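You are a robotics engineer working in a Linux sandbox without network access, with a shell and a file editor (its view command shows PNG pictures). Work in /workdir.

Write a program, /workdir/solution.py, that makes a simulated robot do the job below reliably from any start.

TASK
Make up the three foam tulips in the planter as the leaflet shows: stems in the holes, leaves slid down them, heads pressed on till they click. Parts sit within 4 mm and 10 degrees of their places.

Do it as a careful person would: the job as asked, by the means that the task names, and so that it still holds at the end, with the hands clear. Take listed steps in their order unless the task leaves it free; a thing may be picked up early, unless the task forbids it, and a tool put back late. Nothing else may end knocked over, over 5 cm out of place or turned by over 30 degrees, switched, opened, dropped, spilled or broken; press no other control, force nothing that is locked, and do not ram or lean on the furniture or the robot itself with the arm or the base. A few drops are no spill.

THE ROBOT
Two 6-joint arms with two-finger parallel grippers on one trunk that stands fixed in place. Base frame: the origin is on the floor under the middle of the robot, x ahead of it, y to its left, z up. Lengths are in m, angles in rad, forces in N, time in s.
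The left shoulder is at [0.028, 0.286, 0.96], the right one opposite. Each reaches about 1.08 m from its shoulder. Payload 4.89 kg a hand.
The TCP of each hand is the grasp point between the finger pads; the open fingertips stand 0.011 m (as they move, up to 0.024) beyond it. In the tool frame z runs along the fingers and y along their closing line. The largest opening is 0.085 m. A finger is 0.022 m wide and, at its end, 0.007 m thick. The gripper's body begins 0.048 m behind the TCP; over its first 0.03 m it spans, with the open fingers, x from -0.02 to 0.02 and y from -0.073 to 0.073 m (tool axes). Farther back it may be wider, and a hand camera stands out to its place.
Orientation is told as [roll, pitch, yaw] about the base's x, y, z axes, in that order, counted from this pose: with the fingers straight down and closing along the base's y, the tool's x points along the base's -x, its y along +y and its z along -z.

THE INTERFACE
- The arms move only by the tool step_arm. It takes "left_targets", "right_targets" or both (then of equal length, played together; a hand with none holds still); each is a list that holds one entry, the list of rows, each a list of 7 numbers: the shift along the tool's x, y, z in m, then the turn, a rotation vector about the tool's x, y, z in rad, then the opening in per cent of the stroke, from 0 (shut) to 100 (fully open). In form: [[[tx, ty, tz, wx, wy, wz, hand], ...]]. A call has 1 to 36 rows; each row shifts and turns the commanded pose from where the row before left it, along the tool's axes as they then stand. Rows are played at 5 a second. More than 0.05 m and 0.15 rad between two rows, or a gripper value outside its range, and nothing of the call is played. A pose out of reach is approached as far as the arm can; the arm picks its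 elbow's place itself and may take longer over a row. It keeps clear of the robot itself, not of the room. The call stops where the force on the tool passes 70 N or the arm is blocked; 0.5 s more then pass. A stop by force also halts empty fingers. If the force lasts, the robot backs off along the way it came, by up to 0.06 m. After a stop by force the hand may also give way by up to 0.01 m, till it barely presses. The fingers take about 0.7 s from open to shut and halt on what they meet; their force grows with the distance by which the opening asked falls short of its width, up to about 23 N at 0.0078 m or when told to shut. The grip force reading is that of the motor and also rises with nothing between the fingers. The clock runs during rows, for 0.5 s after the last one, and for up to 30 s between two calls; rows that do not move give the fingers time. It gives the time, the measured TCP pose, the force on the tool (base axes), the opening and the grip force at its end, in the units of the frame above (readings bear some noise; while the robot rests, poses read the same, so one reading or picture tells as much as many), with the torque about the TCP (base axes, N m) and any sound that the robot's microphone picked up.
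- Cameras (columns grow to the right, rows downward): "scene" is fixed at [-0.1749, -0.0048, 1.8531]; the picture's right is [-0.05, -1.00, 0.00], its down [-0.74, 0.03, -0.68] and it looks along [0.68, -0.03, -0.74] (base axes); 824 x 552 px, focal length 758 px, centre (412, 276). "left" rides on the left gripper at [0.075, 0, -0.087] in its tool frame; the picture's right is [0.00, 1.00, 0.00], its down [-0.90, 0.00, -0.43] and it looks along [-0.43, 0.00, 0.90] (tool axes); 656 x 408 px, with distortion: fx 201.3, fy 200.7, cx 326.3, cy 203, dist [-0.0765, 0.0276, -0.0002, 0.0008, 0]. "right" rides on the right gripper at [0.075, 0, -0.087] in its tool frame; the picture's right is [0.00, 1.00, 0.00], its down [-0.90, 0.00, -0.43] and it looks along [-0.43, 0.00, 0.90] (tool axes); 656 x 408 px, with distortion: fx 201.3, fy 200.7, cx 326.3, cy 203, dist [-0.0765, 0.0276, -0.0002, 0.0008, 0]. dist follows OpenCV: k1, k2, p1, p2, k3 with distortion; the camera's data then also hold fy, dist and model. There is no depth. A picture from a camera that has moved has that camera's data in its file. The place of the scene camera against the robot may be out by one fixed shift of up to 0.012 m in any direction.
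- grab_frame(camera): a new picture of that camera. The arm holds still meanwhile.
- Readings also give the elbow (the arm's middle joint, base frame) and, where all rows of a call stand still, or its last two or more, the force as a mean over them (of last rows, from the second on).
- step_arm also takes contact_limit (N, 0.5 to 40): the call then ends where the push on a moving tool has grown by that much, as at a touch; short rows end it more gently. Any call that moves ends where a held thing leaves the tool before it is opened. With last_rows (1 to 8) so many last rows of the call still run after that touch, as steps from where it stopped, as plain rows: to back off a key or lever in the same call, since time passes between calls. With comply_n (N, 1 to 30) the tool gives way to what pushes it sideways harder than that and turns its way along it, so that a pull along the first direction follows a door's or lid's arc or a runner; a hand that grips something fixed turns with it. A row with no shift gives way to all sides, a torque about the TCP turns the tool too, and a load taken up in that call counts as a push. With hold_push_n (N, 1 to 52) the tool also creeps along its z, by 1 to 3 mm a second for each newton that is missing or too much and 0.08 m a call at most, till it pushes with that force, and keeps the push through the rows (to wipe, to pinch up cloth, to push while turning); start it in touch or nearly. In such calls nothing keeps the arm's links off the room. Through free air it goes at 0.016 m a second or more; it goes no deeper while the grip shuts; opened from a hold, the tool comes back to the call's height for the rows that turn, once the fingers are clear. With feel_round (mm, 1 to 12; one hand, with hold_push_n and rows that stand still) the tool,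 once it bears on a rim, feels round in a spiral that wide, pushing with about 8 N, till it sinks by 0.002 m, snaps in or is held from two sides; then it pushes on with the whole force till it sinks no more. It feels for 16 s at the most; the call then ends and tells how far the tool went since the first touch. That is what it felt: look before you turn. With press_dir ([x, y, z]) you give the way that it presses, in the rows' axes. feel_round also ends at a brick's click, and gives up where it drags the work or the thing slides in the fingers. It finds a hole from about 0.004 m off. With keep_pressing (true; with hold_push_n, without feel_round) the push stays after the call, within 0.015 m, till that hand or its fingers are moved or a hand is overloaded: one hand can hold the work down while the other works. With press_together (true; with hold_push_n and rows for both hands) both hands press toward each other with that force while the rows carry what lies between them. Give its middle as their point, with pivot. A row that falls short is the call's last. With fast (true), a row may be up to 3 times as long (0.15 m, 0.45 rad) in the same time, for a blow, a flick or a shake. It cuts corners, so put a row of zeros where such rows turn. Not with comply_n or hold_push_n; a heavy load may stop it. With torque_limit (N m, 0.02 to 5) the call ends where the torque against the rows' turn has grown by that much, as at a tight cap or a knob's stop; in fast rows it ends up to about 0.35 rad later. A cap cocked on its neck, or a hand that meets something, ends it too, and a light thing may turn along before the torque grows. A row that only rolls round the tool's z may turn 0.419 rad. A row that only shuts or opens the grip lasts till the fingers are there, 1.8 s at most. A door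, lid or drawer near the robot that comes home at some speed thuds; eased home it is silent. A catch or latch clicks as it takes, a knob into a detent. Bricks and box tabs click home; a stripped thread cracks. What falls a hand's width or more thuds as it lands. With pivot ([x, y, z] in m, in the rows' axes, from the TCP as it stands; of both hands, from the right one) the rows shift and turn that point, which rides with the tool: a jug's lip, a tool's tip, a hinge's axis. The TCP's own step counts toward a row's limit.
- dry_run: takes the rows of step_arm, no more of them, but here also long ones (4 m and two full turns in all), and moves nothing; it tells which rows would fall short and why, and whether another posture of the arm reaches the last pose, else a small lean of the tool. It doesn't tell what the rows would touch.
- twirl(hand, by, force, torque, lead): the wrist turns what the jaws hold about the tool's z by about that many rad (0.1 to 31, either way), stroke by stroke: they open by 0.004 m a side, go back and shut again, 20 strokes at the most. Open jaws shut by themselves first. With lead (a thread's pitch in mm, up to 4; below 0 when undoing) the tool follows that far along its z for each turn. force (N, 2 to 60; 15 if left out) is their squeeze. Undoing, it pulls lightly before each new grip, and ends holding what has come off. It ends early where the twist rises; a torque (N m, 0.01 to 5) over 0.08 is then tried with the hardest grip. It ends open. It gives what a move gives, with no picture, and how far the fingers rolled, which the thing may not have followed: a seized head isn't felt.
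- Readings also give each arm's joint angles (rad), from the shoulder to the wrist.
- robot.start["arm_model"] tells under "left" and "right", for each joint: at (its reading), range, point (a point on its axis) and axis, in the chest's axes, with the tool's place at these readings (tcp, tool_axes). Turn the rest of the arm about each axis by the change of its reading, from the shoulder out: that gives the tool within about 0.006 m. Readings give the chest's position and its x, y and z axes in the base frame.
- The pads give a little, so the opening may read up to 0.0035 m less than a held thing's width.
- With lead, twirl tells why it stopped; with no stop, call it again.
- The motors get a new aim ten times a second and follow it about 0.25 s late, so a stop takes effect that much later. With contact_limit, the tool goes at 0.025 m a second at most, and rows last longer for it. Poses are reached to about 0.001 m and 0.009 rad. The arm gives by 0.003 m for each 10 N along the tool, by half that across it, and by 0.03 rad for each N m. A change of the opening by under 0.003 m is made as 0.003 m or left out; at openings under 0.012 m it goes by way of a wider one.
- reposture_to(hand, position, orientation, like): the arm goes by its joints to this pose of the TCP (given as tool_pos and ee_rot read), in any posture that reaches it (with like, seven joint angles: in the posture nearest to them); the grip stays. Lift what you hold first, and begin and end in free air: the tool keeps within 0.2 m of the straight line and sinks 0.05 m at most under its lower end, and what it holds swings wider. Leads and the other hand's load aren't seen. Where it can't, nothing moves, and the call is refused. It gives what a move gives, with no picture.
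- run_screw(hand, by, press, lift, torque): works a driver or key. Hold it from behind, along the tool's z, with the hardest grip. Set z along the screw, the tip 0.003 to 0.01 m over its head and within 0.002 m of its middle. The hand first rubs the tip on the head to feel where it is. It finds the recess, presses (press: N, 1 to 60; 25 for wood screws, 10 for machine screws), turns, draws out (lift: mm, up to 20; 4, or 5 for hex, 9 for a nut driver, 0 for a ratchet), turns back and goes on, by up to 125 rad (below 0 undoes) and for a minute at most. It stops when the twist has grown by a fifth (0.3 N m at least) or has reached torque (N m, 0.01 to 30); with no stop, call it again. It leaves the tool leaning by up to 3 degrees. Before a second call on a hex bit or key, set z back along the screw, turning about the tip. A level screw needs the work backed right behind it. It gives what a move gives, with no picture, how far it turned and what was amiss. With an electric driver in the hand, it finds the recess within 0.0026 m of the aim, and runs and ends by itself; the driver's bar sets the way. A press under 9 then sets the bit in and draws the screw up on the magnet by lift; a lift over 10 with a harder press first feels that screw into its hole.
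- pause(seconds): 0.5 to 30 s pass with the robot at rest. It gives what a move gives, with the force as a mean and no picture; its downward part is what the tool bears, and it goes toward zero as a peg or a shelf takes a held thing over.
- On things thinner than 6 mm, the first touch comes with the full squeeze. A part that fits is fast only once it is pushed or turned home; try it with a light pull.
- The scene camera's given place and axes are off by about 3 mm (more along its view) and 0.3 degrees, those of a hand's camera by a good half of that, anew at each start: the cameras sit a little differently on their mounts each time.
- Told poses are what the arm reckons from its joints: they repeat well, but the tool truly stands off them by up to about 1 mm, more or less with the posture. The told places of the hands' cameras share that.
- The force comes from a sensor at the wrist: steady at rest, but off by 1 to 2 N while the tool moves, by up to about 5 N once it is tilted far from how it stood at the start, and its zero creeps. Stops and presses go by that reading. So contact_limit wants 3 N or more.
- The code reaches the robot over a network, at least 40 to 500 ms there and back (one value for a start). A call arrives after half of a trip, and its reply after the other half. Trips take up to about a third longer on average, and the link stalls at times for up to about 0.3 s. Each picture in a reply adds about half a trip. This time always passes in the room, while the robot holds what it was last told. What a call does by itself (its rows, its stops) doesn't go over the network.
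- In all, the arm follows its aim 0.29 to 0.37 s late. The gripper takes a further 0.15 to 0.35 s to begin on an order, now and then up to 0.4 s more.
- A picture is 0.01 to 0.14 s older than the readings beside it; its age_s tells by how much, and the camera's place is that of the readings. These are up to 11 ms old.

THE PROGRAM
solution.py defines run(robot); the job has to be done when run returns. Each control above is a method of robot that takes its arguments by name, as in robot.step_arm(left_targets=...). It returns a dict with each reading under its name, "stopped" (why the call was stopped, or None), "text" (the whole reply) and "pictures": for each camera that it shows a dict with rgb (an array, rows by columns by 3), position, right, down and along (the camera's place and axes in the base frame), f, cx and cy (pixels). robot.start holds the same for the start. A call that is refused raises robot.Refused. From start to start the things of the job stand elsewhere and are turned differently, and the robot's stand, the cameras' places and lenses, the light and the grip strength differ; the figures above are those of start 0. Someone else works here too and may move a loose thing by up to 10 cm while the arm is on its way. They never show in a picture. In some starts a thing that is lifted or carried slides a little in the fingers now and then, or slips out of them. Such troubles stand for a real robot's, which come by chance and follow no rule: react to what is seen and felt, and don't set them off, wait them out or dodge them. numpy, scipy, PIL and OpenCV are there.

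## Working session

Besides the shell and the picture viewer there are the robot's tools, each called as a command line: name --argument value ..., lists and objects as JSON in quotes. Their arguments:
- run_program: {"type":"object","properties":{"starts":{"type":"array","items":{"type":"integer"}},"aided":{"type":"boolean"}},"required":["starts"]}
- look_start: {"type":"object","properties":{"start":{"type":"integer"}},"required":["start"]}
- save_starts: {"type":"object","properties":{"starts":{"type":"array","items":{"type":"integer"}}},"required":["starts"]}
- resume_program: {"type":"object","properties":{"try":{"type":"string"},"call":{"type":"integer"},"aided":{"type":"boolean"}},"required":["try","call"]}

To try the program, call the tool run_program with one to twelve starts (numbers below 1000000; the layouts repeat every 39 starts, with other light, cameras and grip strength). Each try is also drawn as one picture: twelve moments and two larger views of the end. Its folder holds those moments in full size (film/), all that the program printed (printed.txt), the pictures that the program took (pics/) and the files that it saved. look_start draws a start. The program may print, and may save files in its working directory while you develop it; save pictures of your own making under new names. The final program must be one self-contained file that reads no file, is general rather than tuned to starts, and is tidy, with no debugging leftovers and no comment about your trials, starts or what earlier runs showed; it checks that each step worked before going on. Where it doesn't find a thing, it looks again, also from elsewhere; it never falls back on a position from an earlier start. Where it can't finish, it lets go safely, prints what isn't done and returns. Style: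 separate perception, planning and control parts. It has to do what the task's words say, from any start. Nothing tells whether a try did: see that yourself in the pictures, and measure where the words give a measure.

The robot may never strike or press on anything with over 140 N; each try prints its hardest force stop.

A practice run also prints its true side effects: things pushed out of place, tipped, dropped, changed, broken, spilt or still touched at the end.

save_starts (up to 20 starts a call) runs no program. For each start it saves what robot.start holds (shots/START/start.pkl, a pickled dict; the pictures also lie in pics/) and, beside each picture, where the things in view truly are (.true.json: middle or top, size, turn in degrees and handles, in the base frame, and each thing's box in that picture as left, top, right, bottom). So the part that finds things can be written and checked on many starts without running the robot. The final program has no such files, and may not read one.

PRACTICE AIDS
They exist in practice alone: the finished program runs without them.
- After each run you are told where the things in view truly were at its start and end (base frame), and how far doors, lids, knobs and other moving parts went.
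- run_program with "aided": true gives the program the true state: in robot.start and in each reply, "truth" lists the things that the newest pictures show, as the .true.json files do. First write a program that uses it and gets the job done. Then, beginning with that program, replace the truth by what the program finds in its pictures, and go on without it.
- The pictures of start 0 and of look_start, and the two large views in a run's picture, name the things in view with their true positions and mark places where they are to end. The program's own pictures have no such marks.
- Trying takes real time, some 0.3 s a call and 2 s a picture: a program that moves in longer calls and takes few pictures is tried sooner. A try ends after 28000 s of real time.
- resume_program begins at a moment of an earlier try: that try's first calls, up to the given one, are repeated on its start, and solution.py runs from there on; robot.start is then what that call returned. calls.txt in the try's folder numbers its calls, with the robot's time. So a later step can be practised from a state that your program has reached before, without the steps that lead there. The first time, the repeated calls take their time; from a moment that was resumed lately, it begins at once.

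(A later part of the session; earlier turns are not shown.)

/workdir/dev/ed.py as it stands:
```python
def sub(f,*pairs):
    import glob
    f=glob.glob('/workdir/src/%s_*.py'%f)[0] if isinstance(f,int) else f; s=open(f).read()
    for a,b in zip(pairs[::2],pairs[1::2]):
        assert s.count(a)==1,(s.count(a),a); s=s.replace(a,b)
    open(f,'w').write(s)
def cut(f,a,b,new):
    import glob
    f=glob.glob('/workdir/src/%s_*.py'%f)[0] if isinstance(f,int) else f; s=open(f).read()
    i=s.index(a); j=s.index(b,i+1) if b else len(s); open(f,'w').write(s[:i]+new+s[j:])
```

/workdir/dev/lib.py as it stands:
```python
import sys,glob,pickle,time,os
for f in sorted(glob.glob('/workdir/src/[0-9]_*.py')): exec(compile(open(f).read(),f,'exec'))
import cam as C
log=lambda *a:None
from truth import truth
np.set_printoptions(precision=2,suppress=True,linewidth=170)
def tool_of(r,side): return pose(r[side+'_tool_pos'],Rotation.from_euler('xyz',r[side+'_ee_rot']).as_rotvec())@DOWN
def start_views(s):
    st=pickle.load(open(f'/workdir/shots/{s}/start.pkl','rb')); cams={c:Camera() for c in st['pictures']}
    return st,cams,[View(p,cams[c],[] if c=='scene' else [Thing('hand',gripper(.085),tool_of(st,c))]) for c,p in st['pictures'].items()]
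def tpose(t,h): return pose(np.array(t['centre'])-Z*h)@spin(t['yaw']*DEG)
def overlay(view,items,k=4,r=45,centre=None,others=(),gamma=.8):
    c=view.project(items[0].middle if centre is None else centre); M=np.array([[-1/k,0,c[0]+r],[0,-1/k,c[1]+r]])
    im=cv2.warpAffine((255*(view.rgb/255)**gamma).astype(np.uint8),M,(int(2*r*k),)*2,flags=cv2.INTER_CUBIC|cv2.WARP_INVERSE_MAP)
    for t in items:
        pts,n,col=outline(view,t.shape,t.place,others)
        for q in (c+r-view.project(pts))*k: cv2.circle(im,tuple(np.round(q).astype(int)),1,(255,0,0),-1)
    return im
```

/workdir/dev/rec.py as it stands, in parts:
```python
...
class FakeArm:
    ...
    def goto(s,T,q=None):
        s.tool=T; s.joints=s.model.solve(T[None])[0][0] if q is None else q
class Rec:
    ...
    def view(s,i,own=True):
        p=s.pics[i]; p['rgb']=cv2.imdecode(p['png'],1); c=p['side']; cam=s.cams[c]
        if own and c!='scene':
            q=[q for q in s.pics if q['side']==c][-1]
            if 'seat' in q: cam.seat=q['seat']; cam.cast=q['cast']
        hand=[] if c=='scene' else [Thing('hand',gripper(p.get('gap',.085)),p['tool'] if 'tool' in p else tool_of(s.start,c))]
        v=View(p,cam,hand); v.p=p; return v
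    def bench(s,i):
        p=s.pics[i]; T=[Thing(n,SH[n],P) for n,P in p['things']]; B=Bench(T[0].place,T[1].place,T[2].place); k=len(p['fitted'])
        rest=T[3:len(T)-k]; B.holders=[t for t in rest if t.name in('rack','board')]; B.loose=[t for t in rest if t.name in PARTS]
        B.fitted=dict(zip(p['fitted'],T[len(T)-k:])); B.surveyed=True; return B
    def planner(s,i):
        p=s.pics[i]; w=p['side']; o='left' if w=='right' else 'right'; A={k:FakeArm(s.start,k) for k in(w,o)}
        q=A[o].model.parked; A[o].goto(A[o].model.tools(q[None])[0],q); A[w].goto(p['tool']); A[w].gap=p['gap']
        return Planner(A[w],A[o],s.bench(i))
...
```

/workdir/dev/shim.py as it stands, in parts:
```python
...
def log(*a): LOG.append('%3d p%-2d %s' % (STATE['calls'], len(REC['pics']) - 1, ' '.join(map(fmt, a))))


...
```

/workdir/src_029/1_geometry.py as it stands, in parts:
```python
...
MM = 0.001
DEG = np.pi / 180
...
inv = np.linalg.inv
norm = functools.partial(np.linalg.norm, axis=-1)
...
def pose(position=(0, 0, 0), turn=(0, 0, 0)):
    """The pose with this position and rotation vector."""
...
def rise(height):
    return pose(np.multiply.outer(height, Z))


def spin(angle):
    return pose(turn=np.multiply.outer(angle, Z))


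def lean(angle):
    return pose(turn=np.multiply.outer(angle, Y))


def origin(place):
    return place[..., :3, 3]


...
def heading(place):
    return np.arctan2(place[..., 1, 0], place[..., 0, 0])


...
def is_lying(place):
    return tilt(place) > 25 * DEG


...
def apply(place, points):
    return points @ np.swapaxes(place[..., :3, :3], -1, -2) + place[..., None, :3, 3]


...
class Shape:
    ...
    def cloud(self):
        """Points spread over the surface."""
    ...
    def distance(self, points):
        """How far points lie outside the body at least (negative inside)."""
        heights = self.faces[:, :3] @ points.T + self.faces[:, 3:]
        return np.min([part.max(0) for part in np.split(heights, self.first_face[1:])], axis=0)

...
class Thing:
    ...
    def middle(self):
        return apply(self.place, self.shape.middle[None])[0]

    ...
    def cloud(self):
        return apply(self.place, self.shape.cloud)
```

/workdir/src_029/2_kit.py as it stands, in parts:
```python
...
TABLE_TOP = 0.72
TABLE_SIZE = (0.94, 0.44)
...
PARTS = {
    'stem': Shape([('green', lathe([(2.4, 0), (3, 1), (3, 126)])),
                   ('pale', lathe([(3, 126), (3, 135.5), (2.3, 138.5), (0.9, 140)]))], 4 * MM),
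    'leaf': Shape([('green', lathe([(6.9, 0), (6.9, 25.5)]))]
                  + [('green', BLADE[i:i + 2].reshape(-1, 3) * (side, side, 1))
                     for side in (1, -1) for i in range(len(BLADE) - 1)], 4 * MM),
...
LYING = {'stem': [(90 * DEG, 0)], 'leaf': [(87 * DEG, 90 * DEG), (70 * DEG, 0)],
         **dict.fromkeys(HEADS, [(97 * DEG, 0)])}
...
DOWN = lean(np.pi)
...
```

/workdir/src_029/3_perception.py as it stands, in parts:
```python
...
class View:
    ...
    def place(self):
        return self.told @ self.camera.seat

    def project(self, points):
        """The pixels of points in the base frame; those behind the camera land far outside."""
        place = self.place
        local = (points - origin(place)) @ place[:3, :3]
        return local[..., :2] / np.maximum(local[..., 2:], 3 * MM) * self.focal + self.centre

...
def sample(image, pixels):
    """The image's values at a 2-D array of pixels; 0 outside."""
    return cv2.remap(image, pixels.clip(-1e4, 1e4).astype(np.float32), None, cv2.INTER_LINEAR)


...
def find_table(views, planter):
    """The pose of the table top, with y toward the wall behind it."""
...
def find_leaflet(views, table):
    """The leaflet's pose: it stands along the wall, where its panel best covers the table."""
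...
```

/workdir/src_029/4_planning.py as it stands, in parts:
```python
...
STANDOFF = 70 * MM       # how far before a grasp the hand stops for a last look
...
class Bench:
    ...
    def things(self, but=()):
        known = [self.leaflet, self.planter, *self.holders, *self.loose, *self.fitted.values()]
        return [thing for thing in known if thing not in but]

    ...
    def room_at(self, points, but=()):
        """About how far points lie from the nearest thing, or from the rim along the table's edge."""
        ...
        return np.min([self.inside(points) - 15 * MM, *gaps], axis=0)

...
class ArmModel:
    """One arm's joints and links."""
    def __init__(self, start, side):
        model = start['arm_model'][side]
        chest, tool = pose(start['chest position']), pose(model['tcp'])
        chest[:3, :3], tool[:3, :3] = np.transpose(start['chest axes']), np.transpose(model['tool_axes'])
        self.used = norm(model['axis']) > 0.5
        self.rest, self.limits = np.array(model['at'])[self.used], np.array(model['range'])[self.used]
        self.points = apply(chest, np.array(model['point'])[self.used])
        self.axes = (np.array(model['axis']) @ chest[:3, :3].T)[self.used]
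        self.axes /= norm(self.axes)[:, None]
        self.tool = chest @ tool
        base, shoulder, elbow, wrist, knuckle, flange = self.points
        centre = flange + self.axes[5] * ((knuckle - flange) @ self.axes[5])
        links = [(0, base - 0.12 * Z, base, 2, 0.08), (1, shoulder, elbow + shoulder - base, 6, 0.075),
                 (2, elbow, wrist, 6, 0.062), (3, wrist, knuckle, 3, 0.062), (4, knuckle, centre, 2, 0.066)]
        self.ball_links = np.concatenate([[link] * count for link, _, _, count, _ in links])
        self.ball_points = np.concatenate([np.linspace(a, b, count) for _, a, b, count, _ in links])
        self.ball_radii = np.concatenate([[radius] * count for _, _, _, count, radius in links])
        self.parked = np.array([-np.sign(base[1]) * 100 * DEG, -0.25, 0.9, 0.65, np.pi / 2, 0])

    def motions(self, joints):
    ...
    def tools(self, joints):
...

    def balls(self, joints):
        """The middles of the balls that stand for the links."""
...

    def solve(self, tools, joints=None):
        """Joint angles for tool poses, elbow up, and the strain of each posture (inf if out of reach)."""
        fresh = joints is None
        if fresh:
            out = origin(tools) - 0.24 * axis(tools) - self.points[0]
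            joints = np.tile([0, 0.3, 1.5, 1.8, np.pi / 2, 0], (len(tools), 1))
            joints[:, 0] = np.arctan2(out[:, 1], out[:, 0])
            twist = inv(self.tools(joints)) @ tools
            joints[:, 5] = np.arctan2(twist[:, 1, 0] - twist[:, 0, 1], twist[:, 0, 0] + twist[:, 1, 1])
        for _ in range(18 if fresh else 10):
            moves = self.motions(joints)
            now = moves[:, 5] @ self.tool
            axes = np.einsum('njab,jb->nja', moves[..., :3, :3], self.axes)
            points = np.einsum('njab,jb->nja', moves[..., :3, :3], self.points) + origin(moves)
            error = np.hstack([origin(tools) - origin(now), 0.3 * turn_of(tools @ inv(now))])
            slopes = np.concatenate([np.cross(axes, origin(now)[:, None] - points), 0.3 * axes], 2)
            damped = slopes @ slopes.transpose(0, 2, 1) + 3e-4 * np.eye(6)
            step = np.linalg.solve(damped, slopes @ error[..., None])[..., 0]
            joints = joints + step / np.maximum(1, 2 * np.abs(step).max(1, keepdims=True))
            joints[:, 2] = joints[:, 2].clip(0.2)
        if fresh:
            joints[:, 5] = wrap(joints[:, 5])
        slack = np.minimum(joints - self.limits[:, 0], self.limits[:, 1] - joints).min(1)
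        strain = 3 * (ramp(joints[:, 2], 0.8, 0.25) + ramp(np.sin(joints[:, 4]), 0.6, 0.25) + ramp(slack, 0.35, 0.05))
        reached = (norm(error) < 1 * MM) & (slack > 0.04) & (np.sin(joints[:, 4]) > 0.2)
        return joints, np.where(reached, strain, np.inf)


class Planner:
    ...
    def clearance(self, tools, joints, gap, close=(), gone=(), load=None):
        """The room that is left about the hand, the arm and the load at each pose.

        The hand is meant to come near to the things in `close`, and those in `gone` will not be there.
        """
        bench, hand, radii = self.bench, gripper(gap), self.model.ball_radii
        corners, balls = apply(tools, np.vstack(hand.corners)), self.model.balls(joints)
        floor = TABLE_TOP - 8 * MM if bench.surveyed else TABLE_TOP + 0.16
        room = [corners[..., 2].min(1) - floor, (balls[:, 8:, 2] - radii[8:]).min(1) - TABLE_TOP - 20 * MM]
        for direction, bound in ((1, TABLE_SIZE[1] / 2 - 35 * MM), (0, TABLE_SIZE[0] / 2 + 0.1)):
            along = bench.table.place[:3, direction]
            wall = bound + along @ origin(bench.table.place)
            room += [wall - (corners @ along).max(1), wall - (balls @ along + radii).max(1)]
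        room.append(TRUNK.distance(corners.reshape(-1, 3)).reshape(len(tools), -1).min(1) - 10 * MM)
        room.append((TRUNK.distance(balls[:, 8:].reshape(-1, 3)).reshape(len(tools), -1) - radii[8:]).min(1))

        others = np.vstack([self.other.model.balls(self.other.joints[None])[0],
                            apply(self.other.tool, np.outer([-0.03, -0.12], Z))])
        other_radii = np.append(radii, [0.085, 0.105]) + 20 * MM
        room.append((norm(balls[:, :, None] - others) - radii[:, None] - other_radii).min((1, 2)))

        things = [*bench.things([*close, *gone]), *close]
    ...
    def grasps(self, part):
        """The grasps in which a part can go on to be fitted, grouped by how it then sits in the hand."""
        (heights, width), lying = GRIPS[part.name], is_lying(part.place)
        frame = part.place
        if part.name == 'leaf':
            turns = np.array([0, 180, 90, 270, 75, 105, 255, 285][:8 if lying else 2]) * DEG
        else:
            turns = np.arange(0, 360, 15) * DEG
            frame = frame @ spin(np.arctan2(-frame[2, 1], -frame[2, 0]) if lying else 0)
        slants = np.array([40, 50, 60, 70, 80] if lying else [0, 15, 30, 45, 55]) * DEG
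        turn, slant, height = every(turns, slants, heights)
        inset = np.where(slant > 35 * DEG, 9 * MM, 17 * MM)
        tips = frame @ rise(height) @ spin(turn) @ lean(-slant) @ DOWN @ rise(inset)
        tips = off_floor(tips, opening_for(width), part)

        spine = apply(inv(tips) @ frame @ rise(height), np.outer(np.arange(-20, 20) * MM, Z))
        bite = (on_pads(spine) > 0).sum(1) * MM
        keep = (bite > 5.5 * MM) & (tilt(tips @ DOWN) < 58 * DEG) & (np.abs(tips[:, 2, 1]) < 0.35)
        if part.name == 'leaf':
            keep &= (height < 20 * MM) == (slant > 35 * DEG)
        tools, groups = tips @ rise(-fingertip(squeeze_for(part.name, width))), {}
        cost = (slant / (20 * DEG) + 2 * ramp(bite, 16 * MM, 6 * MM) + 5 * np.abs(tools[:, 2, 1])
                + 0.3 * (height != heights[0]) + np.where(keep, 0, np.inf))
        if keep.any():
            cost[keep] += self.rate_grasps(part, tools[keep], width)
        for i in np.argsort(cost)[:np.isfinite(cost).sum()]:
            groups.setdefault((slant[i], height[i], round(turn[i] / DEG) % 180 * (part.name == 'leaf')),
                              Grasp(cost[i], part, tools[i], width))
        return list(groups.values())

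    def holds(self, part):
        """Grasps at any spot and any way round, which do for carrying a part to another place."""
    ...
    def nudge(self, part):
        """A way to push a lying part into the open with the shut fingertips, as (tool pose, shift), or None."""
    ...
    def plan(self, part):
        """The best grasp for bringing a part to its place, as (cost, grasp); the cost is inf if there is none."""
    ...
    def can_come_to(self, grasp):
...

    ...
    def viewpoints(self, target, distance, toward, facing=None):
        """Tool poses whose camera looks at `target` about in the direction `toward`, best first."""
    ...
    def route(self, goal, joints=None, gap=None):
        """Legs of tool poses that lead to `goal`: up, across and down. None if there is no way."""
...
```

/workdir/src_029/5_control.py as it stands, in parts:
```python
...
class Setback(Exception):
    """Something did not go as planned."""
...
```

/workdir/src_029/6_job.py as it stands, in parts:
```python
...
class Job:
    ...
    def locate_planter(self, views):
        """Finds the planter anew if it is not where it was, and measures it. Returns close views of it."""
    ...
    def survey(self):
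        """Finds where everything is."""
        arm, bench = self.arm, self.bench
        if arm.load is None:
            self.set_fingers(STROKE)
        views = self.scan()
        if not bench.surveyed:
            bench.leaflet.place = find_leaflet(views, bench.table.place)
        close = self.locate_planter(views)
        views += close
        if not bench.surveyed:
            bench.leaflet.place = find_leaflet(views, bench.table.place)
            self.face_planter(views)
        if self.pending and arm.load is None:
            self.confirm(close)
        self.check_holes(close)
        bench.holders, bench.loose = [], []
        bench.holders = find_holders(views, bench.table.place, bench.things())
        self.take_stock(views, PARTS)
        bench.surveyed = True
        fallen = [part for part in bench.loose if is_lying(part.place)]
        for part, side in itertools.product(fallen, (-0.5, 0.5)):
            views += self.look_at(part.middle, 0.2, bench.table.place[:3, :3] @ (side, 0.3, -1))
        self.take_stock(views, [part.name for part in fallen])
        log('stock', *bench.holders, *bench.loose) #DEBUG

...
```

```bash
cd /workdir/dev; cat > t74.py <<'E'
from rec import *
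R=Rec('030_start175')
for side in('left','right'):
    m=ArmModel(R.start,side); print(side,'axes',m.axes.round(2).tolist(),'rest',m.rest,'lim',m.limits.round(1).tolist()); print(' points',m.points.round(3).tolist()); T=m.tools(m.parked[None])[0]; print(' parked',m.parked,origin(T),heading(T)/DEG, 'elbow',m.balls(m.parked[None])[0][7])
print(R.start['chest position'],R.start['chest axes'])
E
python t74.py; cd ..; grep -E '^(16[5-9]|170) ' runs/030_start175/log.txt | grep ' mv' | cut -c1-200
```

```text
left axes [[0.0, 0.0, -1.0], [0.5, 0.87, 0.0], [0.5, 0.87, 0.0], [-0.5, -0.87, 0.0], [0.87, -0.5, 0.0], [-0.0, 0.0, 1.0]] rest [0.52 0.4  1.32 1.72 1.57 0.52] lim [[-3.0, 3.0], [-1.7, 2.0], [0.0, 2.9], [-1.2, 4.8], [-3.0, 3.0], [-3.1, 3.1]]
 points [[0.06, 0.42, 0.96], [-0.009, 0.3, 0.96], [0.2, 0.332, 1.352], [0.536, 0.139, 1.294], [0.474, 0.029, 1.294], [0.56, -0.02, 1.194]]
 parked [-1.75 -0.25  0.9   0.65  1.57  0.  ] [0.15 0.67 1.44] -80.00115837030829 elbow [0.22 0.34 1.37]
right axes [[0.0, 0.0, 1.0], [1.0, 0.03, 0.0], [1.0, 0.03, 0.0], [-1.0, -0.03, 0.0], [-0.03, 1.0, -0.0], [-0.0, -0.0, -1.0]] rest [-1.54  0.04  1.71  1.76  1.57 -1.54] lim [[-3.0, 3.0], [-1.7, 2.0], [0.0, 2.9], [-1.2, 4.8], [-3.0, 3.0], [-3.1, 3.1]]
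 points [[0.06, -0.42, 0.96], [0.198, -0.416, 0.96], [0.067, -0.438, 1.385], [0.078, -0.823, 1.313], [0.205, -0.819, 1.313], [0.208, -0.919, 1.213]]
 parked [ 1.75 -0.25  0.9   0.65  1.57  0.  ] [-0.11 -0.21  1.44] -79.99821787033832 elbow [-0.06 -0.55  1.37]
[-0.0001, -0.0, 0.9601] [[1.0, 0.0, 0.0], [0.0, 1.0, 0.0], [0.0, 0.0, 1.0]]
166 p50     mv 36  e [2.5 0.0 4.3] 0.34 F [0.3 0.1 -1.3] gap 84.80 0.10 t 368.00  
167 p50     mv 3  e [-0.5 0.4 -0.2] 0.34 F [0.0 -0.1 -0.1] gap 84.80 0.10 t 369.30  
168 p50     mv 36  e [-0.8 -0.2 -0.4] 0.07 F [-0.9 0.6 0.7] gap 85.20 0.10 t 381.40  
169 p50     mv 8  e [0.4 -0.3 0.5] 0.28 F [0.2 1.7 0.1] gap 85.20 0.00 t 383.70  
```

```bash
cd /workdir; python - <<'E'
import sys; sys.path.insert(0,'dev')
from ed import *
sub(4,"""        self.parked = np.array([-np.sign(base[1]) * 100 * DEG, -0.25, 0.9, 0.65, np.pi / 2, 0])
""","""        self.sense = self.axes[0, 2]    # the arms are mirror images, so their joints turn opposite ways
        self.parked = np.array([-100 * DEG, -0.25, 0.9, 0.65, np.pi / 2, 0])
""",
"joints[:, 0] = np.arctan2(out[:, 1], out[:, 0])","joints[:, 0] = self.sense * np.arctan2(out[:, 1], out[:, 0])",
"joints[:, 5] = np.arctan2(twist[:, 1, 0] - twist[:, 0, 1], twist[:, 0, 0] + twist[:, 1, 1])","joints[:, 5] = self.sense * np.arctan2(twist[:, 1, 0] - twist[:, 0, 1], twist[:, 0, 0] + twist[:, 1, 1])",
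"""        for direction, bound in ((1, TABLE_SIZE[1] / 2 - 35 * MM), (0, TABLE_SIZE[0] / 2 + 0.1)):
            along = bench.table.place[:3, direction]
            wall = bound + along @ origin(bench.table.place)
            room += [wall - (corners @ along).max(1), wall - (balls @ along + radii).max(1)]
""","""        for direction, beyond in enumerate((0.1, -5 * MM if bench.surveyed else -35 * MM)):
            along = bench.table.place[:3, direction]
            wall = along @ origin(bench.table.place) + TABLE_SIZE[direction] / 2 + beyond
            room += [wall - (corners @ along).max(1), wall - (balls @ along + radii).max(1) - 15 * MM]
""",
"turns = np.array([0, 180, 90, 270, 75, 105, 255, 285][:8 if lying else 2]) * DEG","turns = np.array([0, 180, 90, 270, 75, 105, 255, 285]) * DEG",
"""        if part.name == 'leaf':
            keep &= (height < 20 * MM) == (slant > 35 * DEG)
""","""        if part.name == 'leaf':
            # In the plane of its blades, a leaf can be held only from the side and low on its sleeve.
            edgewise = np.abs(np.sin(turn)) > 0.5
            keep &= np.where(slant > 35 * DEG, height < 20 * MM, (height > 20 * MM) & ~edgewise)
""")
sub(6,"""        if not bench.surveyed:
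            bench.leaflet.place = find_leaflet(views, bench.table.place)
        close = self.locate_planter(views)
        views += close
        if not bench.surveyed:
            bench.leaflet.place""","""        if not views:
            raise Setback('the hand cannot get over the table')
        if not bench.surveyed:
            bench.leaflet.place = find_leaflet(views, bench.table.place)
        close = self.locate_planter(views)
        views += close
        if not bench.surveyed:
            bench.table.place = find_table(views, bench.planter.place)
            bench.leaflet.place""")
E
cd dev; python t74.py | grep parked; cat > t75.py <<'E'
from rec import *
out=[]
for n in ('030_start175','024_start153','024_start160'):
    R=Rec(n)
    i=[k for k,p in enumerate(R.pics) if 'things' in p and len(p['things'])>8][0]
    views=[R.view(k) for k in range(3,i)]; B=R.bench(i); T1=find_table(views,B.planter.place)
    xs=np.arange(-.55,.55,.0017); ys=np.arange(.3,-.3,-.0017); X,Yy=np.meshgrid(xs,ys); P=apply(T1,np.stack([X,Yy,0*X],-1)); row=[]
    for v in (views[0],views[4]):
        im=sample(v.rgb,v.project(P)).astype(np.uint8).copy()
        cv2.rectangle(im,(int(.08/.0017),int(.08/.0017)),(int(1.02/.0017),int(.52/.0017)),(255,0,0),1); row.append(im)
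    out.append(np.hstack(row))
cv2.imwrite('/workdir/view/a.png',np.vstack(out)[...,::-1])
E
python t75.py
```

```text
 parked [-1.75 -0.25  0.9   0.65  1.57  0.  ] [0.15 0.67 1.44] -80.00115837030829 elbow [0.22 0.34 1.37]
 parked [-1.75 -0.25  0.9   0.65  1.57  0.  ] [ 0.15 -0.67  1.44] 80.00178212966169 elbow [ 0.22 -0.34  1.37]
```

View /workdir/view/a.png

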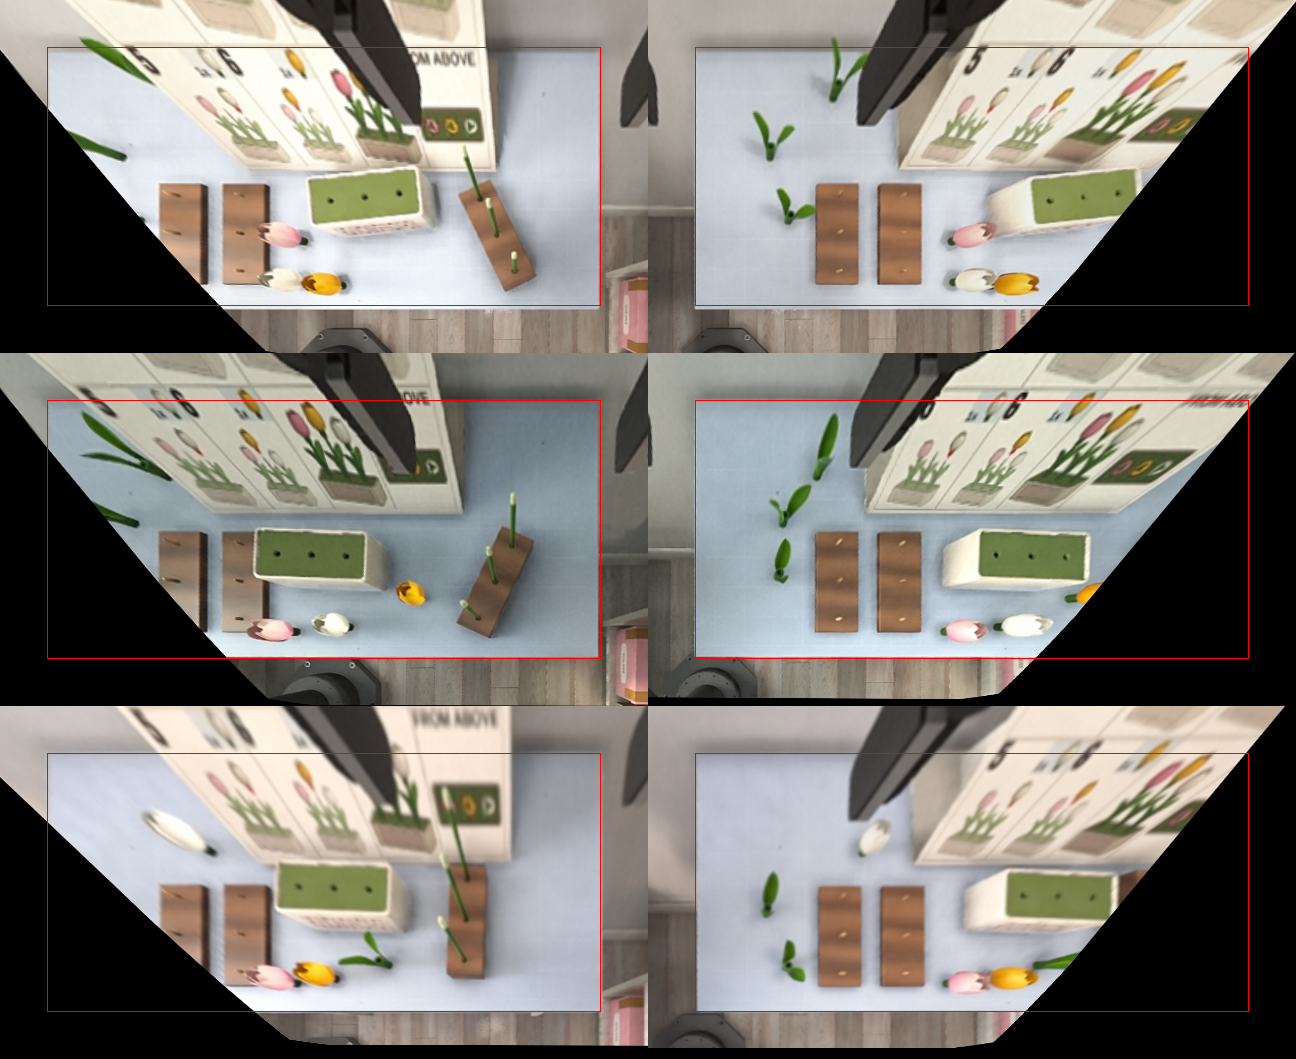

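```bash
cd /workdir/dev; cat > t76.py <<'E'
from rec import *
rng=np.random.default_rng(int(sys.argv[1])); res={}
def option(P,part):
    cost,g=P.plan(part)
    if cost<9: return 'direct',cost
    hs=sorted([h for h in P.grasps(part)+P.holds(part)],key=lambda h:h.cost)
    for h in hs[:8]:
        if P.can_come_to(h): return ('hold%d'%(h.width/MM),h.cost) if h.cost<cost-3 else ('direct',cost)
    if np.isfinite(cost): return 'direct',cost
    if is_lying(part.place):
        w=P.nudge(part)
        if w is not None and P.route(w[0]@rise(-STANDOFF),gap=1*MM) is not None: return 'nudge',0
    return 'NONE',0
for n in sys.argv[2:]:
    R=Rec(n); i0=[k for k,p in enumerate(R.pics) if 'things' in p and len(p['things'])>8][0]
    i=[k for k,p in enumerate(R.pics) if len(p.get('fitted',()))==3 and 'load' not in p][0]
    P=R.planner(i); B=P.bench; B.table.place=find_table([R.view(k) for k in range(3,i0)],B.planter.place)
    P.arm.goto(P.viewpoints(origin(B.planter.place),.35,np.array([0,0,-1.]))[0])
    for k in range(12):
        name=('leaf','pink')[k%3==2]; old=[p for p in B.loose if p.name==name][0]; B.loose.remove(old); lying=k%2
        while 1:
            att=lean(LYING[name][0][0])@spin(LYING[name][0][1]) if lying else np.eye(4)
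            T=B.table.place@pose([rng.uniform(-.45,.45),rng.uniform(.08,.2),0])@spin(rng.uniform(0,6.28))@att@pose(-PARTS[name].middle)
            t=Thing(name,PARTS[name],T); t.place=rise(TABLE_TOP-t.cloud[:,2].min())@T
            if B.room_at(t.cloud).min()>-0.012 and min(o.shape.distance(apply(inv(o.place),t.cloud)).min() for o in B.things())>.01: break
        B.loose.append(t); t0=time.time(); o=option(P,t); L=inv(B.table.place)
        m=apply(L,t.middle[None])[0]; lx=origin(L@B.leaflet.place)[0]
        print(n[4:],name,'lying' if lying else 'stand','y%d'%(m[1]*1e3),'from leaflet %d'%((abs(m[0]-lx)-.21)*1e3*np.sign(m[0]-lx)),'dir %d'%(np.arctan2(*(L@t.place)[1::-1,2 if lying else 0])/DEG),o[0],'%.1f'%o[1],'%.0fs'%(time.time()-t0),flush=True)
        B.loose.remove(t); B.loose.append(old)
E
(python t76.py 1 030_start175 024_start153 > /tmp/a1.txt &  python t76.py 2 024_start160 023_start144 > /tmp/a2.txt; wait); cat /tmp/a1.txt /tmp/a2.txt
```

```text
start175 leaf stand y117 from leaflet 114 dir 152 direct 0.2 0s
start175 leaf lying y111 from leaflet -136 dir -90 hold55 9.8 1s
start175 pink stand y166 from leaflet 126 dir -165 direct 0.8 0s
start175 leaf lying y99 from leaflet -69 dir -11 hold19 6.1 1s
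start175 leaf stand y143 from leaflet -283 dir 165 direct 1.9 0s
start175 pink lying y156 from leaflet -262 dir -53 direct 4.0 0s
start175 leaf stand y178 from leaflet -185 dir -114 direct 2.7 0s
start175 leaf lying y89 from leaflet -146 dir -52 direct 5.8 0s
start175 pink stand y185 from leaflet 36 dir 169 NONE 0.0 1s
start175 leaf lying y80 from leaflet -72 dir -127 hold55 9.8 1s
start175 leaf stand y98 from leaflet 128 dir 173 direct 0.3 0s
start175 pink lying y130 from leaflet 66 dir -147 hold60 7.9 1s
start153 leaf stand y160 from leaflet -245 dir -29 direct 2.5 0s
start153 leaf lying y87 from leaflet 60 dir -62 direct 5.8 0s
start153 pink stand y125 from leaflet -119 dir 113 direct 0.5 1s
start153 leaf lying y155 from leaflet -171 dir 136 direct 8.7 0s
start153 leaf stand y155 from leaflet 93 dir -68 NONE 0.0 0s
start153 pink lying y109 from leaflet 209 dir 92 NONE 0.0 1s
start153 leaf stand y110 from leaflet -201 dir -85 direct 0.6 0s
start153 leaf lying y104 from leaflet -168 dir 102 direct 7.6 0s
start153 pink stand y172 from leaflet 187 dir -75 NONE 0.0 0s
start153 leaf lying y128 from leaflet 181 dir 106 NONE 0.0 1s
start153 leaf stand y94 from leaflet 75 dir -96 direct 7.2 0s
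start153 pink lying y126 from leaflet 69 dir -9 NONE 0.0 0s
start160 leaf stand y115 from leaflet -110 dir -67 direct 1.8 0s
start160 leaf lying y152 from leaflet -262 dir -97 hold62 11.9 1s
start160 pink stand y86 from leaflet -176 dir 98 direct 0.0 0s
start160 leaf lying y84 from leaflet -254 dir -107 direct 5.7 0s
start160 leaf stand y101 from leaflet -190 dir -142 direct 0.9 0s
start160 pink lying y82 from leaflet -244 dir -60 direct 3.8 0s
start160 leaf stand y134 from leaflet -256 dir 175 direct 4.0 0s
start160 leaf lying y133 from leaflet 118 dir 114 NONE 0.0 1s
start160 pink stand y126 from leaflet -301 dir 131 direct 0.9 0s
start160 leaf lying y132 from leaflet -156 dir 108 direct 10.1 1s
start160 leaf stand y87 from leaflet 100 dir 75 NONE 0.0 0s
start160 pink lying y134 from leaflet -179 dir -119 direct 4.0 0s
start144 leaf stand y184 from leaflet 121 dir -74 NONE 0.0 0s
start144 leaf lying y110 from leaflet -193 dir -136 direct 3.5 0s
start144 pink stand y145 from leaflet 50 dir -74 NONE 0.0 0s
start144 leaf lying y109 from leaflet 158 dir -129 NONE 0.0 1s
start144 leaf stand y126 from leaflet -133 dir -155 direct 1.1 0s
start144 pink lying y165 from leaflet 173 dir -94 NONE 0.0 1s
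start144 leaf stand y112 from leaflet 184 dir 93 NONE 0.0 0s
start144 leaf lying y98 from leaflet 165 dir -173 hold5 21.7 0s
start144 pink stand y81 from leaflet 175 dir -76 direct 3.7 0s
start144 leaf lying y136 from leaflet -51 dir 127 hold69 23.5 0s
start144 leaf stand y153 from leaflet 28 dir 101 NONE 0.0 0s
start144 pink lying y121 from leaflet 184 dir -118 direct 7.0 0s
```

```bash
cd /workdir/dev; sed -e 's/rng.uniform(-.45,.45),rng.uniform(.08,.2)/origin(inv(B.table.place)@B.leaflet.place)[0]-.21-rng.uniform(.02,.09),rng.uniform(.05,.2)/' -e 's/range(12)/range(18)/' -e 's/lying=k%2/lying=k%4>0/' t76.py > t77.py; (python t77.py 1 030_start175 > /tmp/a1.txt &  python t77.py 2 024_start160 > /tmp/a2.txt; wait); cat /tmp/a1.txt /tmp/a2.txt | cut -c6-
```

```text
175 leaf stand y168 from leaflet -43 dir 109 hold55 21.2 1s
175 leaf lying y70 from leaflet -51 dir 145 direct 16.6 1s
175 pink lying y89 from leaflet -34 dir -90 hold60 17.1 1s
175 leaf lying y158 from leaflet -87 dir -165 direct 14.7 1s
175 leaf stand y67 from leaflet -56 dir -135 direct 2.3 0s
175 pink lying y89 from leaflet -61 dir -57 hold34 14.5 1s
175 leaf lying y126 from leaflet -55 dir -89 hold4 19.0 0s
175 leaf lying y172 from leaflet -30 dir -114 hold4 16.9 1s
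175 pink stand y78 from leaflet -75 dir -71 direct 0.4 0s
175 leaf lying y51 from leaflet -39 dir -127 hold55 12.3 1s
175 leaf lying y59 from leaflet -78 dir -62 direct 8.1 1s
175 pink lying y106 from leaflet -31 dir 113 hold59 22.6 1s
175 leaf stand y76 from leaflet -68 dir 142 direct 1.3 0s
175 leaf lying y69 from leaflet -68 dir 135 direct 6.8 1s
175 pink lying y149 from leaflet -49 dir 164 hold44 18.3 1s
175 leaf lying y125 from leaflet -68 dir 27 NONE 0.0 1s
175 leaf stand y81 from leaflet -54 dir 47 direct 2.2 0s
175 pink lying y167 from leaflet -55 dir 106 hold58 22.6 1s
160 leaf stand y94 from leaflet -38 dir -67 hold62 6.4 1s
160 leaf lying y134 from leaflet -66 dir 53 hold20 14.6 0s
160 pink lying y150 from leaflet -50 dir 152 hold46 9.7 1s
160 leaf lying y78 from leaflet -47 dir 124 hold69 24.8 0s
160 leaf stand y183 from leaflet -55 dir -80 NONE 0.0 0s
160 pink lying y188 from leaflet -42 dir 169 NONE 0.0 1s
160 leaf lying y146 from leaflet -79 dir 146 direct 10.2 1s
160 leaf lying y183 from leaflet -50 dir -139 hold62 13.3 1s
160 pink stand y124 from leaflet -78 dir -110 direct 1.1 0s
160 leaf lying y111 from leaflet -73 dir 70 hold55 10.9 1s
160 leaf lying y125 from leaflet -63 dir -22 hold19 10.8 1s
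160 pink lying y136 from leaflet -72 dir -137 direct 4.6 0s
160 leaf stand y133 from leaflet -68 dir 15 direct 3.2 0s
160 leaf lying y116 from leaflet -88 dir 114 direct 9.6 1s
160 pink lying y116 from leaflet -34 dir 108 hold59 11.7 1s
160 leaf lying y92 from leaflet -62 dir -32 hold22 21.8 0s
160 leaf stand y165 from leaflet -59 dir 23 direct 5.3 0s
160 pink lying y118 from leaflet -32 dir -119 hold44 18.6 1s
```

```bash
cd /workdir; python - <<'E'
import glob,re,collections
st=collections.defaultdict(collections.Counter)
for f in sorted(glob.glob('runs/0[123]*/log.txt')):
    if int(f[5:8])<15: continue
    L=[l for l in open(f) if re.search('PICK|SETBACK|SET DOWN|HOME|FAULT',l)]
    for a,b in zip(L,L[1:]):
        m=re.search(r'PICK <(\w+) .* t([\d.]+)/[\d.]+.*> ([\d.]+) slant ([\d.]+) w ([\d.]+)',a)
        if not m or 'FAULT' in b: continue
        n,t,c,s,w=m.group(1),*map(float,m.groups()[1:])
        n='head' if n in('pink','white','yellow') else n
        std=w in(6,19,34.5)
        out='ok' if ('HOME' in b or 'SET DOWN' in b) else 'gone' if 'no longer' in b else 'way' if 'way' in b else 'miss' if 'missed' in b else 'lost' if('not in the hand' in b or 'left the tool' in b) else 'other'
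        st[n,'lying' if t>25 else 'stand','std' if std else 'hold w%d'%(w//15*15),int(min(c,15)//5*5)][out]+=1
for k in sorted(st): print(k,dict(st[k]))
E
```

```text
('head', 'lying', 'hold w30', 0) {'ok': 1}
('head', 'lying', 'hold w30', 5) {'ok': 2}
('head', 'lying', 'hold w30', 10) {'ok': 1}
('head', 'lying', 'hold w45', 5) {'gone': 1, 'ok': 1}
('head', 'lying', 'hold w60', 5) {'ok': 1}
('head', 'lying', 'std', 0) {'ok': 8, 'lost': 1}
('head', 'lying', 'std', 5) {'other': 1, 'ok': 4}
('head', 'stand', 'std', 0) {'lost': 5, 'ok': 148, 'gone': 3, 'other': 2}
('head', 'stand', 'std', 5) {'ok': 1}
('leaf', 'lying', 'hold w0', 10) {'gone': 4}
('leaf', 'lying', 'hold w15', 10) {'gone': 1}
('leaf', 'lying', 'hold w45', 10) {'ok': 1}
('leaf', 'lying', 'hold w45', 15) {'ok': 1, 'miss': 1}
('leaf', 'lying', 'std', 0) {'ok': 7, 'miss': 1, 'gone': 2, 'lost': 1}
('leaf', 'lying', 'std', 5) {'gone': 7, 'ok': 5, 'lost': 3}
('leaf', 'lying', 'std', 10) {'ok': 1, 'way': 3, 'lost': 1}
('leaf', 'stand', 'hold w15', 5) {'lost': 1, 'ok': 1}
('leaf', 'stand', 'hold w45', 5) {'miss': 3}
('leaf', 'stand', 'hold w45', 15) {'lost': 1}
('leaf', 'stand', 'hold w60', 0) {'ok': 15, 'lost': 1}
('leaf', 'stand', 'hold w60', 5) {'ok': 4}
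('leaf', 'stand', 'std', 0) {'ok': 161, 'way': 2, 'gone': 1, 'lost': 3, 'other': 1}
('leaf', 'stand', 'std', 5) {'ok': 8}
('stem', 'lying', 'hold w0', 0) {'ok': 4}
('stem', 'lying', 'hold w0', 5) {'miss': 1, 'ok': 3}
('stem', 'lying', 'hold w0', 10) {'ok': 6}
('stem', 'lying', 'hold w0', 15) {'ok': 4}
('stem', 'lying', 'std', 0) {'other': 1, 'ok': 1}
('stem', 'lying', 'std', 5) {'ok': 11, 'miss': 1, 'lost': 1}
('stem', 'lying', 'std', 10) {'ok': 3}
('stem', 'stand', 'std', 0) {'ok': 184, 'lost': 2, 'gone': 2, 'other': 1}
```

```bash
cd /workdir/dev; cat > t78.py <<'E'
from rec import *
rows=[]
for d in sorted(glob.glob('/workdir/runs/02[0-6]_*/rec.pkl')):
    n=d.split('/')[-2]; R=Rec(n); p=R.pics[-1]
    if len(p.get('fitted',()))<9: continue
    B=R.bench(len(R.pics)-1); tr=p['truth'] or []
    pl=[t for q in R.pics[-3:] for t in q['truth'] or [] if 'planter' in t['name']]
    if not pl: continue
    pl=np.array(pl[-1]['centre']); h=B.fitted['yellow',1]
    t=min((t for t in tr if 'head' in t['name']),key=lambda t:norm(np.array(t['centre'])-h.middle))
    true=(np.array(t['centre'])-pl)[:2]*1e3
    m=[l for l in open(d.replace('rec.pkl','log.txt')) if "measure ('yellow'" in l]
    mine=(h.middle-origin(B.planter.place))[:2]*1e3; Rt=B.table.place[:2,:2]
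    print(n,'true',true,'%.1f'%norm(true),'tilt',t['tilt'],'mine',mine.round(1),'diff(table)',((true-mine)@Rt).round(1),'hist',[float(l.split()[-2]) for l in m]); rows.append([*((true-mine)@Rt),norm(true)])
rows=np.array(rows); print(rows.mean(0),rows.std(0))
E
python t78.py | cut -c1-190
```

```text
020_start101 true [-2.  2.] 2.8 tilt 1 mine [-1.3  1.3] diff(table) [-0.7 -0.7] hist [3.81, 3.94, 1.98]
020_start25 true [1. 1.] 1.4 tilt 0 mine [-3.1 -2.4] diff(table) [0.4 5.3] hist [3.69, 3.89, 1.44]
020_start26 true [-1. -1.] 1.4 tilt 1 mine [-0.8 -1.5] diff(table) [-0.6  0.2] hist [1.42, 1.72, 1.73]
020_start30 true [ 1. -2.] 2.2 tilt 1 mine [-1.2 -2.6] diff(table) [1.1 1.9] hist [2.81, 2.82, 2.03]
020_start33 true [-3.  1.] 3.2 tilt 1 mine [0.9 2.7] diff(table) [-1.5 -4. ] hist [2.44, 2.87, 2.79]
020_start37 true [ 1. -1.] 1.4 tilt 1 mine [ 0.7 -3.8] diff(table) [-1.7  2.2] hist [2.77, 3.84, 2.47]
020_start38 true [0. 2.] 2.0 tilt 1 mine [3.9 2.1] diff(table) [-2.6 -2.9] hist [4.31, 4.46, 1.12]
020_start40 true [ 1. -1.] 1.4 tilt 0 mine [-3.3  2.1] diff(table) [5.2 0.8] hist [4.05, 3.89, 1.55]
020_start42 true [-2.  1.] 2.2 tilt 1 mine [ 5.3 -3.1] diff(table) [-8.1 -2.3] hist [5.51, 6.17, 2.48]
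020_start46 true [ 0. -1.] 1.0 tilt 0 mine [1.  3.3] diff(table) [ 2.4 -3.8] hist [3.66, 3.51, 3.67, 3.5, 0.71]
020_start53 true [-3.  0.] 3.0 tilt 1 mine [2.9 0.1] diff(table) [-4.1 -4.2] hist [2.41, 2.89, 1.9]
021_start102 true [ 0. -1.] 1.0 tilt 0 mine [-2.   3.9] diff(table) [ 4.9 -2.1] hist [4.73, 4.39, 1.01]
021_start107 true [-1.  3.] 3.2 tilt 1 mine [-1.6 -7.4] diff(table) [-6.8  7.9] hist [7.29, 7.58, 0.7]
021_start60 true [ 1. -1.] 1.4 tilt 0 mine [-1.1 -1.7] diff(table) [2.1 0.7] hist [2.18, 2.02, 0.85]
021_start80 true [-4.  1.] 4.1 tilt 2 mine [-2. -0.] diff(table) [-2.1 -0.8] hist [3.43, 1.96, 2.71]
021_start82 true [-1.  1.] 1.4 tilt 0 mine [ 3.4 -2.6] diff(table) [-5.7 -0.6] hist [4.4, 4.32, 0.74]
021_start83 true [-1.  1.] 1.4 tilt 1 mine [-0.6 -2.2] diff(table) [-2.5  2. ] hist [2.86, 2.29, 1.12]
021_start84 true [-2.  1.] 2.2 tilt 1 mine [ 4.1 -1.7] diff(table) [-6.1 -2.5] hist [4.35, 4.4, 0.82]
021_start86 true [-1. -1.] 1.4 tilt 0 mine [-0.3  5.2] diff(table) [ 3.9 -4.9] hist [4.87, 5.19, 1.43]
021_start87 true [-3.  0.] 3.0 tilt 1 mine [-2.4 -0.2] diff(table) [-0.6 -0.3] hist [2.69, 2.71, 2.93, 2.4, 2.76]
021_start98 true [0. 0.] 0.0 tilt 0 mine [-4.5  0.8] diff(table) [3.7 2.6] hist [4.11, 4.54, 0.4]
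021_start99 true [-1. -3.] 3.2 tilt 1 mine [ 1.6 -5.1] diff(table) [-2.6  2.1] hist [4.89, 5.37, 2.74]
022_start117 true [0. 0.] 0.0 tilt 0 mine [-2.4 -0.3] diff(table) [1.6 1.9] hist [0.74, 5.42, 2.62, 2.51, 1.04]
022_start118 true [ 0. -3.] 3.0 tilt 1 mine [-2.6  2.5] diff(table) [ 5.8 -1.9] hist [3.88, 3.6, 1.68]
022_start124 true [0. 0.] 0.0 tilt 0 mine [0.3 1.6] diff(table) [ 0.9 -1.3] hist [1.02, 1.21, 2.82, 3.3, 2.47, 1.94, 1.45]
022_start127 true [-1.  0.] 1.0 tilt 0 mine [ 2.1 -0.8] diff(table) [-2.8 -1.7] hist [1.98, 5.72, 6.25, 2.78, 2.31, 1.01]
022_start129 true [ 1. -3.] 3.2 tilt 1 mine [ 0.2 -2.7] diff(table) [0.8 0.4] hist [1.74, 4.95, 5.05, 3.34, 3.58, 3.51, 3.47, 3.53, 3.37, 3.24, 3.35, 3.39, 3.22, 3.78, 3.6, 3.91, 3.9, 3.58, 
022_start131 true [-2.  0.] 2.0 tilt 1 mine [-0.4 -1.4] diff(table) [-2.1 -0.2] hist [4.56, 4.73, 3.95, 3.97, 4.8, 3.04, 3.3, 3.44, 3.64, 3.76, 3.69, 3.6, 3.76, 2.91, 2.81, 2.63]
023_start129 true [1. 0.] 1.0 tilt 0 mine [ 1.3 -3.3] diff(table) [-2.5  2.2] hist [3.03, 2.69, 3.03, 2.33, 4.35, 3.56, 1.24]
023_start132 true [-1.  0.] 1.0 tilt 1 mine [ 2.  -0.9] diff(table) [-2.7 -1.5] hist [2.37, 2.19, 1.51]
023_start133 true [-1.  3.] 3.2 tilt 1 mine [-0.9  0.9] diff(table) [-1.6  1.4] hist [4.43, 4.18, 1.3, 1.13]
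023_start135 true [0. 3.] 3.0 tilt 1 mine [-2.2 -1.8] diff(table) [-1.9  4.9] hist [1.68, 1.95, 2.4, 2.6, 3.6, 4.09, 2.46, 3.27, 2.53, 2.85, 2.47]
023_start139 true [-1.  2.] 2.2 tilt 1 mine [-0.1 -3. ] diff(table) [-4.2  2.9] hist [2.9, 2.99, 1.55]
023_start140 true [2. 1.] 2.2 tilt 1 mine [ 1.7 -0.4] diff(table) [-1.4  0.3] hist [2.58, 2.66, 3.58, 4.57, 1.86]
024_start150 true [-2. -1.] 2.2 tilt 1 mine [-0.7  2.3] diff(table) [ 1.4 -3.3] hist [1.78, 2.42, 2.08]
024_start151 true [-2. -1.] 2.2 tilt 1 mine [-1.6  4. ] diff(table) [ 3.2 -3.8] hist [3.89, 4.29, 1.54]
024_start152 true [2. 0.] 2.0 tilt 1 mine [4.2 0.7] diff(table) [-1.1 -2.1] hist [3.77, 4.06, 3.83, 3.3, 3.13, 3.19, 2.99, 4.07, 4.3, 2.16]
024_start154 true [-2.  0.] 2.0 tilt 1 mine [0.8 0.7] diff(table) [-1.5 -2.5] hist [0.68, 1.07, 0.95]
024_start155 true [-2. -1.] 2.2 tilt 1 mine [-1.2 -1.2] diff(table) [-0.7 -0.4] hist [1.19, 1.1, 1.73, 2.21]
024_start157 true [ 1. -1.] 1.4 tilt 0 mine [-3.4 -1.5] diff(table) [2.7 3.6] hist [1.75, 1.88, 3.07, 3.75, 1.34]
024_start160 true [-1. -1.] 1.4 tilt 0 mine [ 3.7 -0.5] diff(table) [-3.  -3.6] hist [5.35, 5.47, 1.94, 2.5, 3.11, 2.61, 3.67, 2.25, 2.79, 3.71, 1.81]
[-0.76 -0.2   1.95] [3.19 2.82 0.95]
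```

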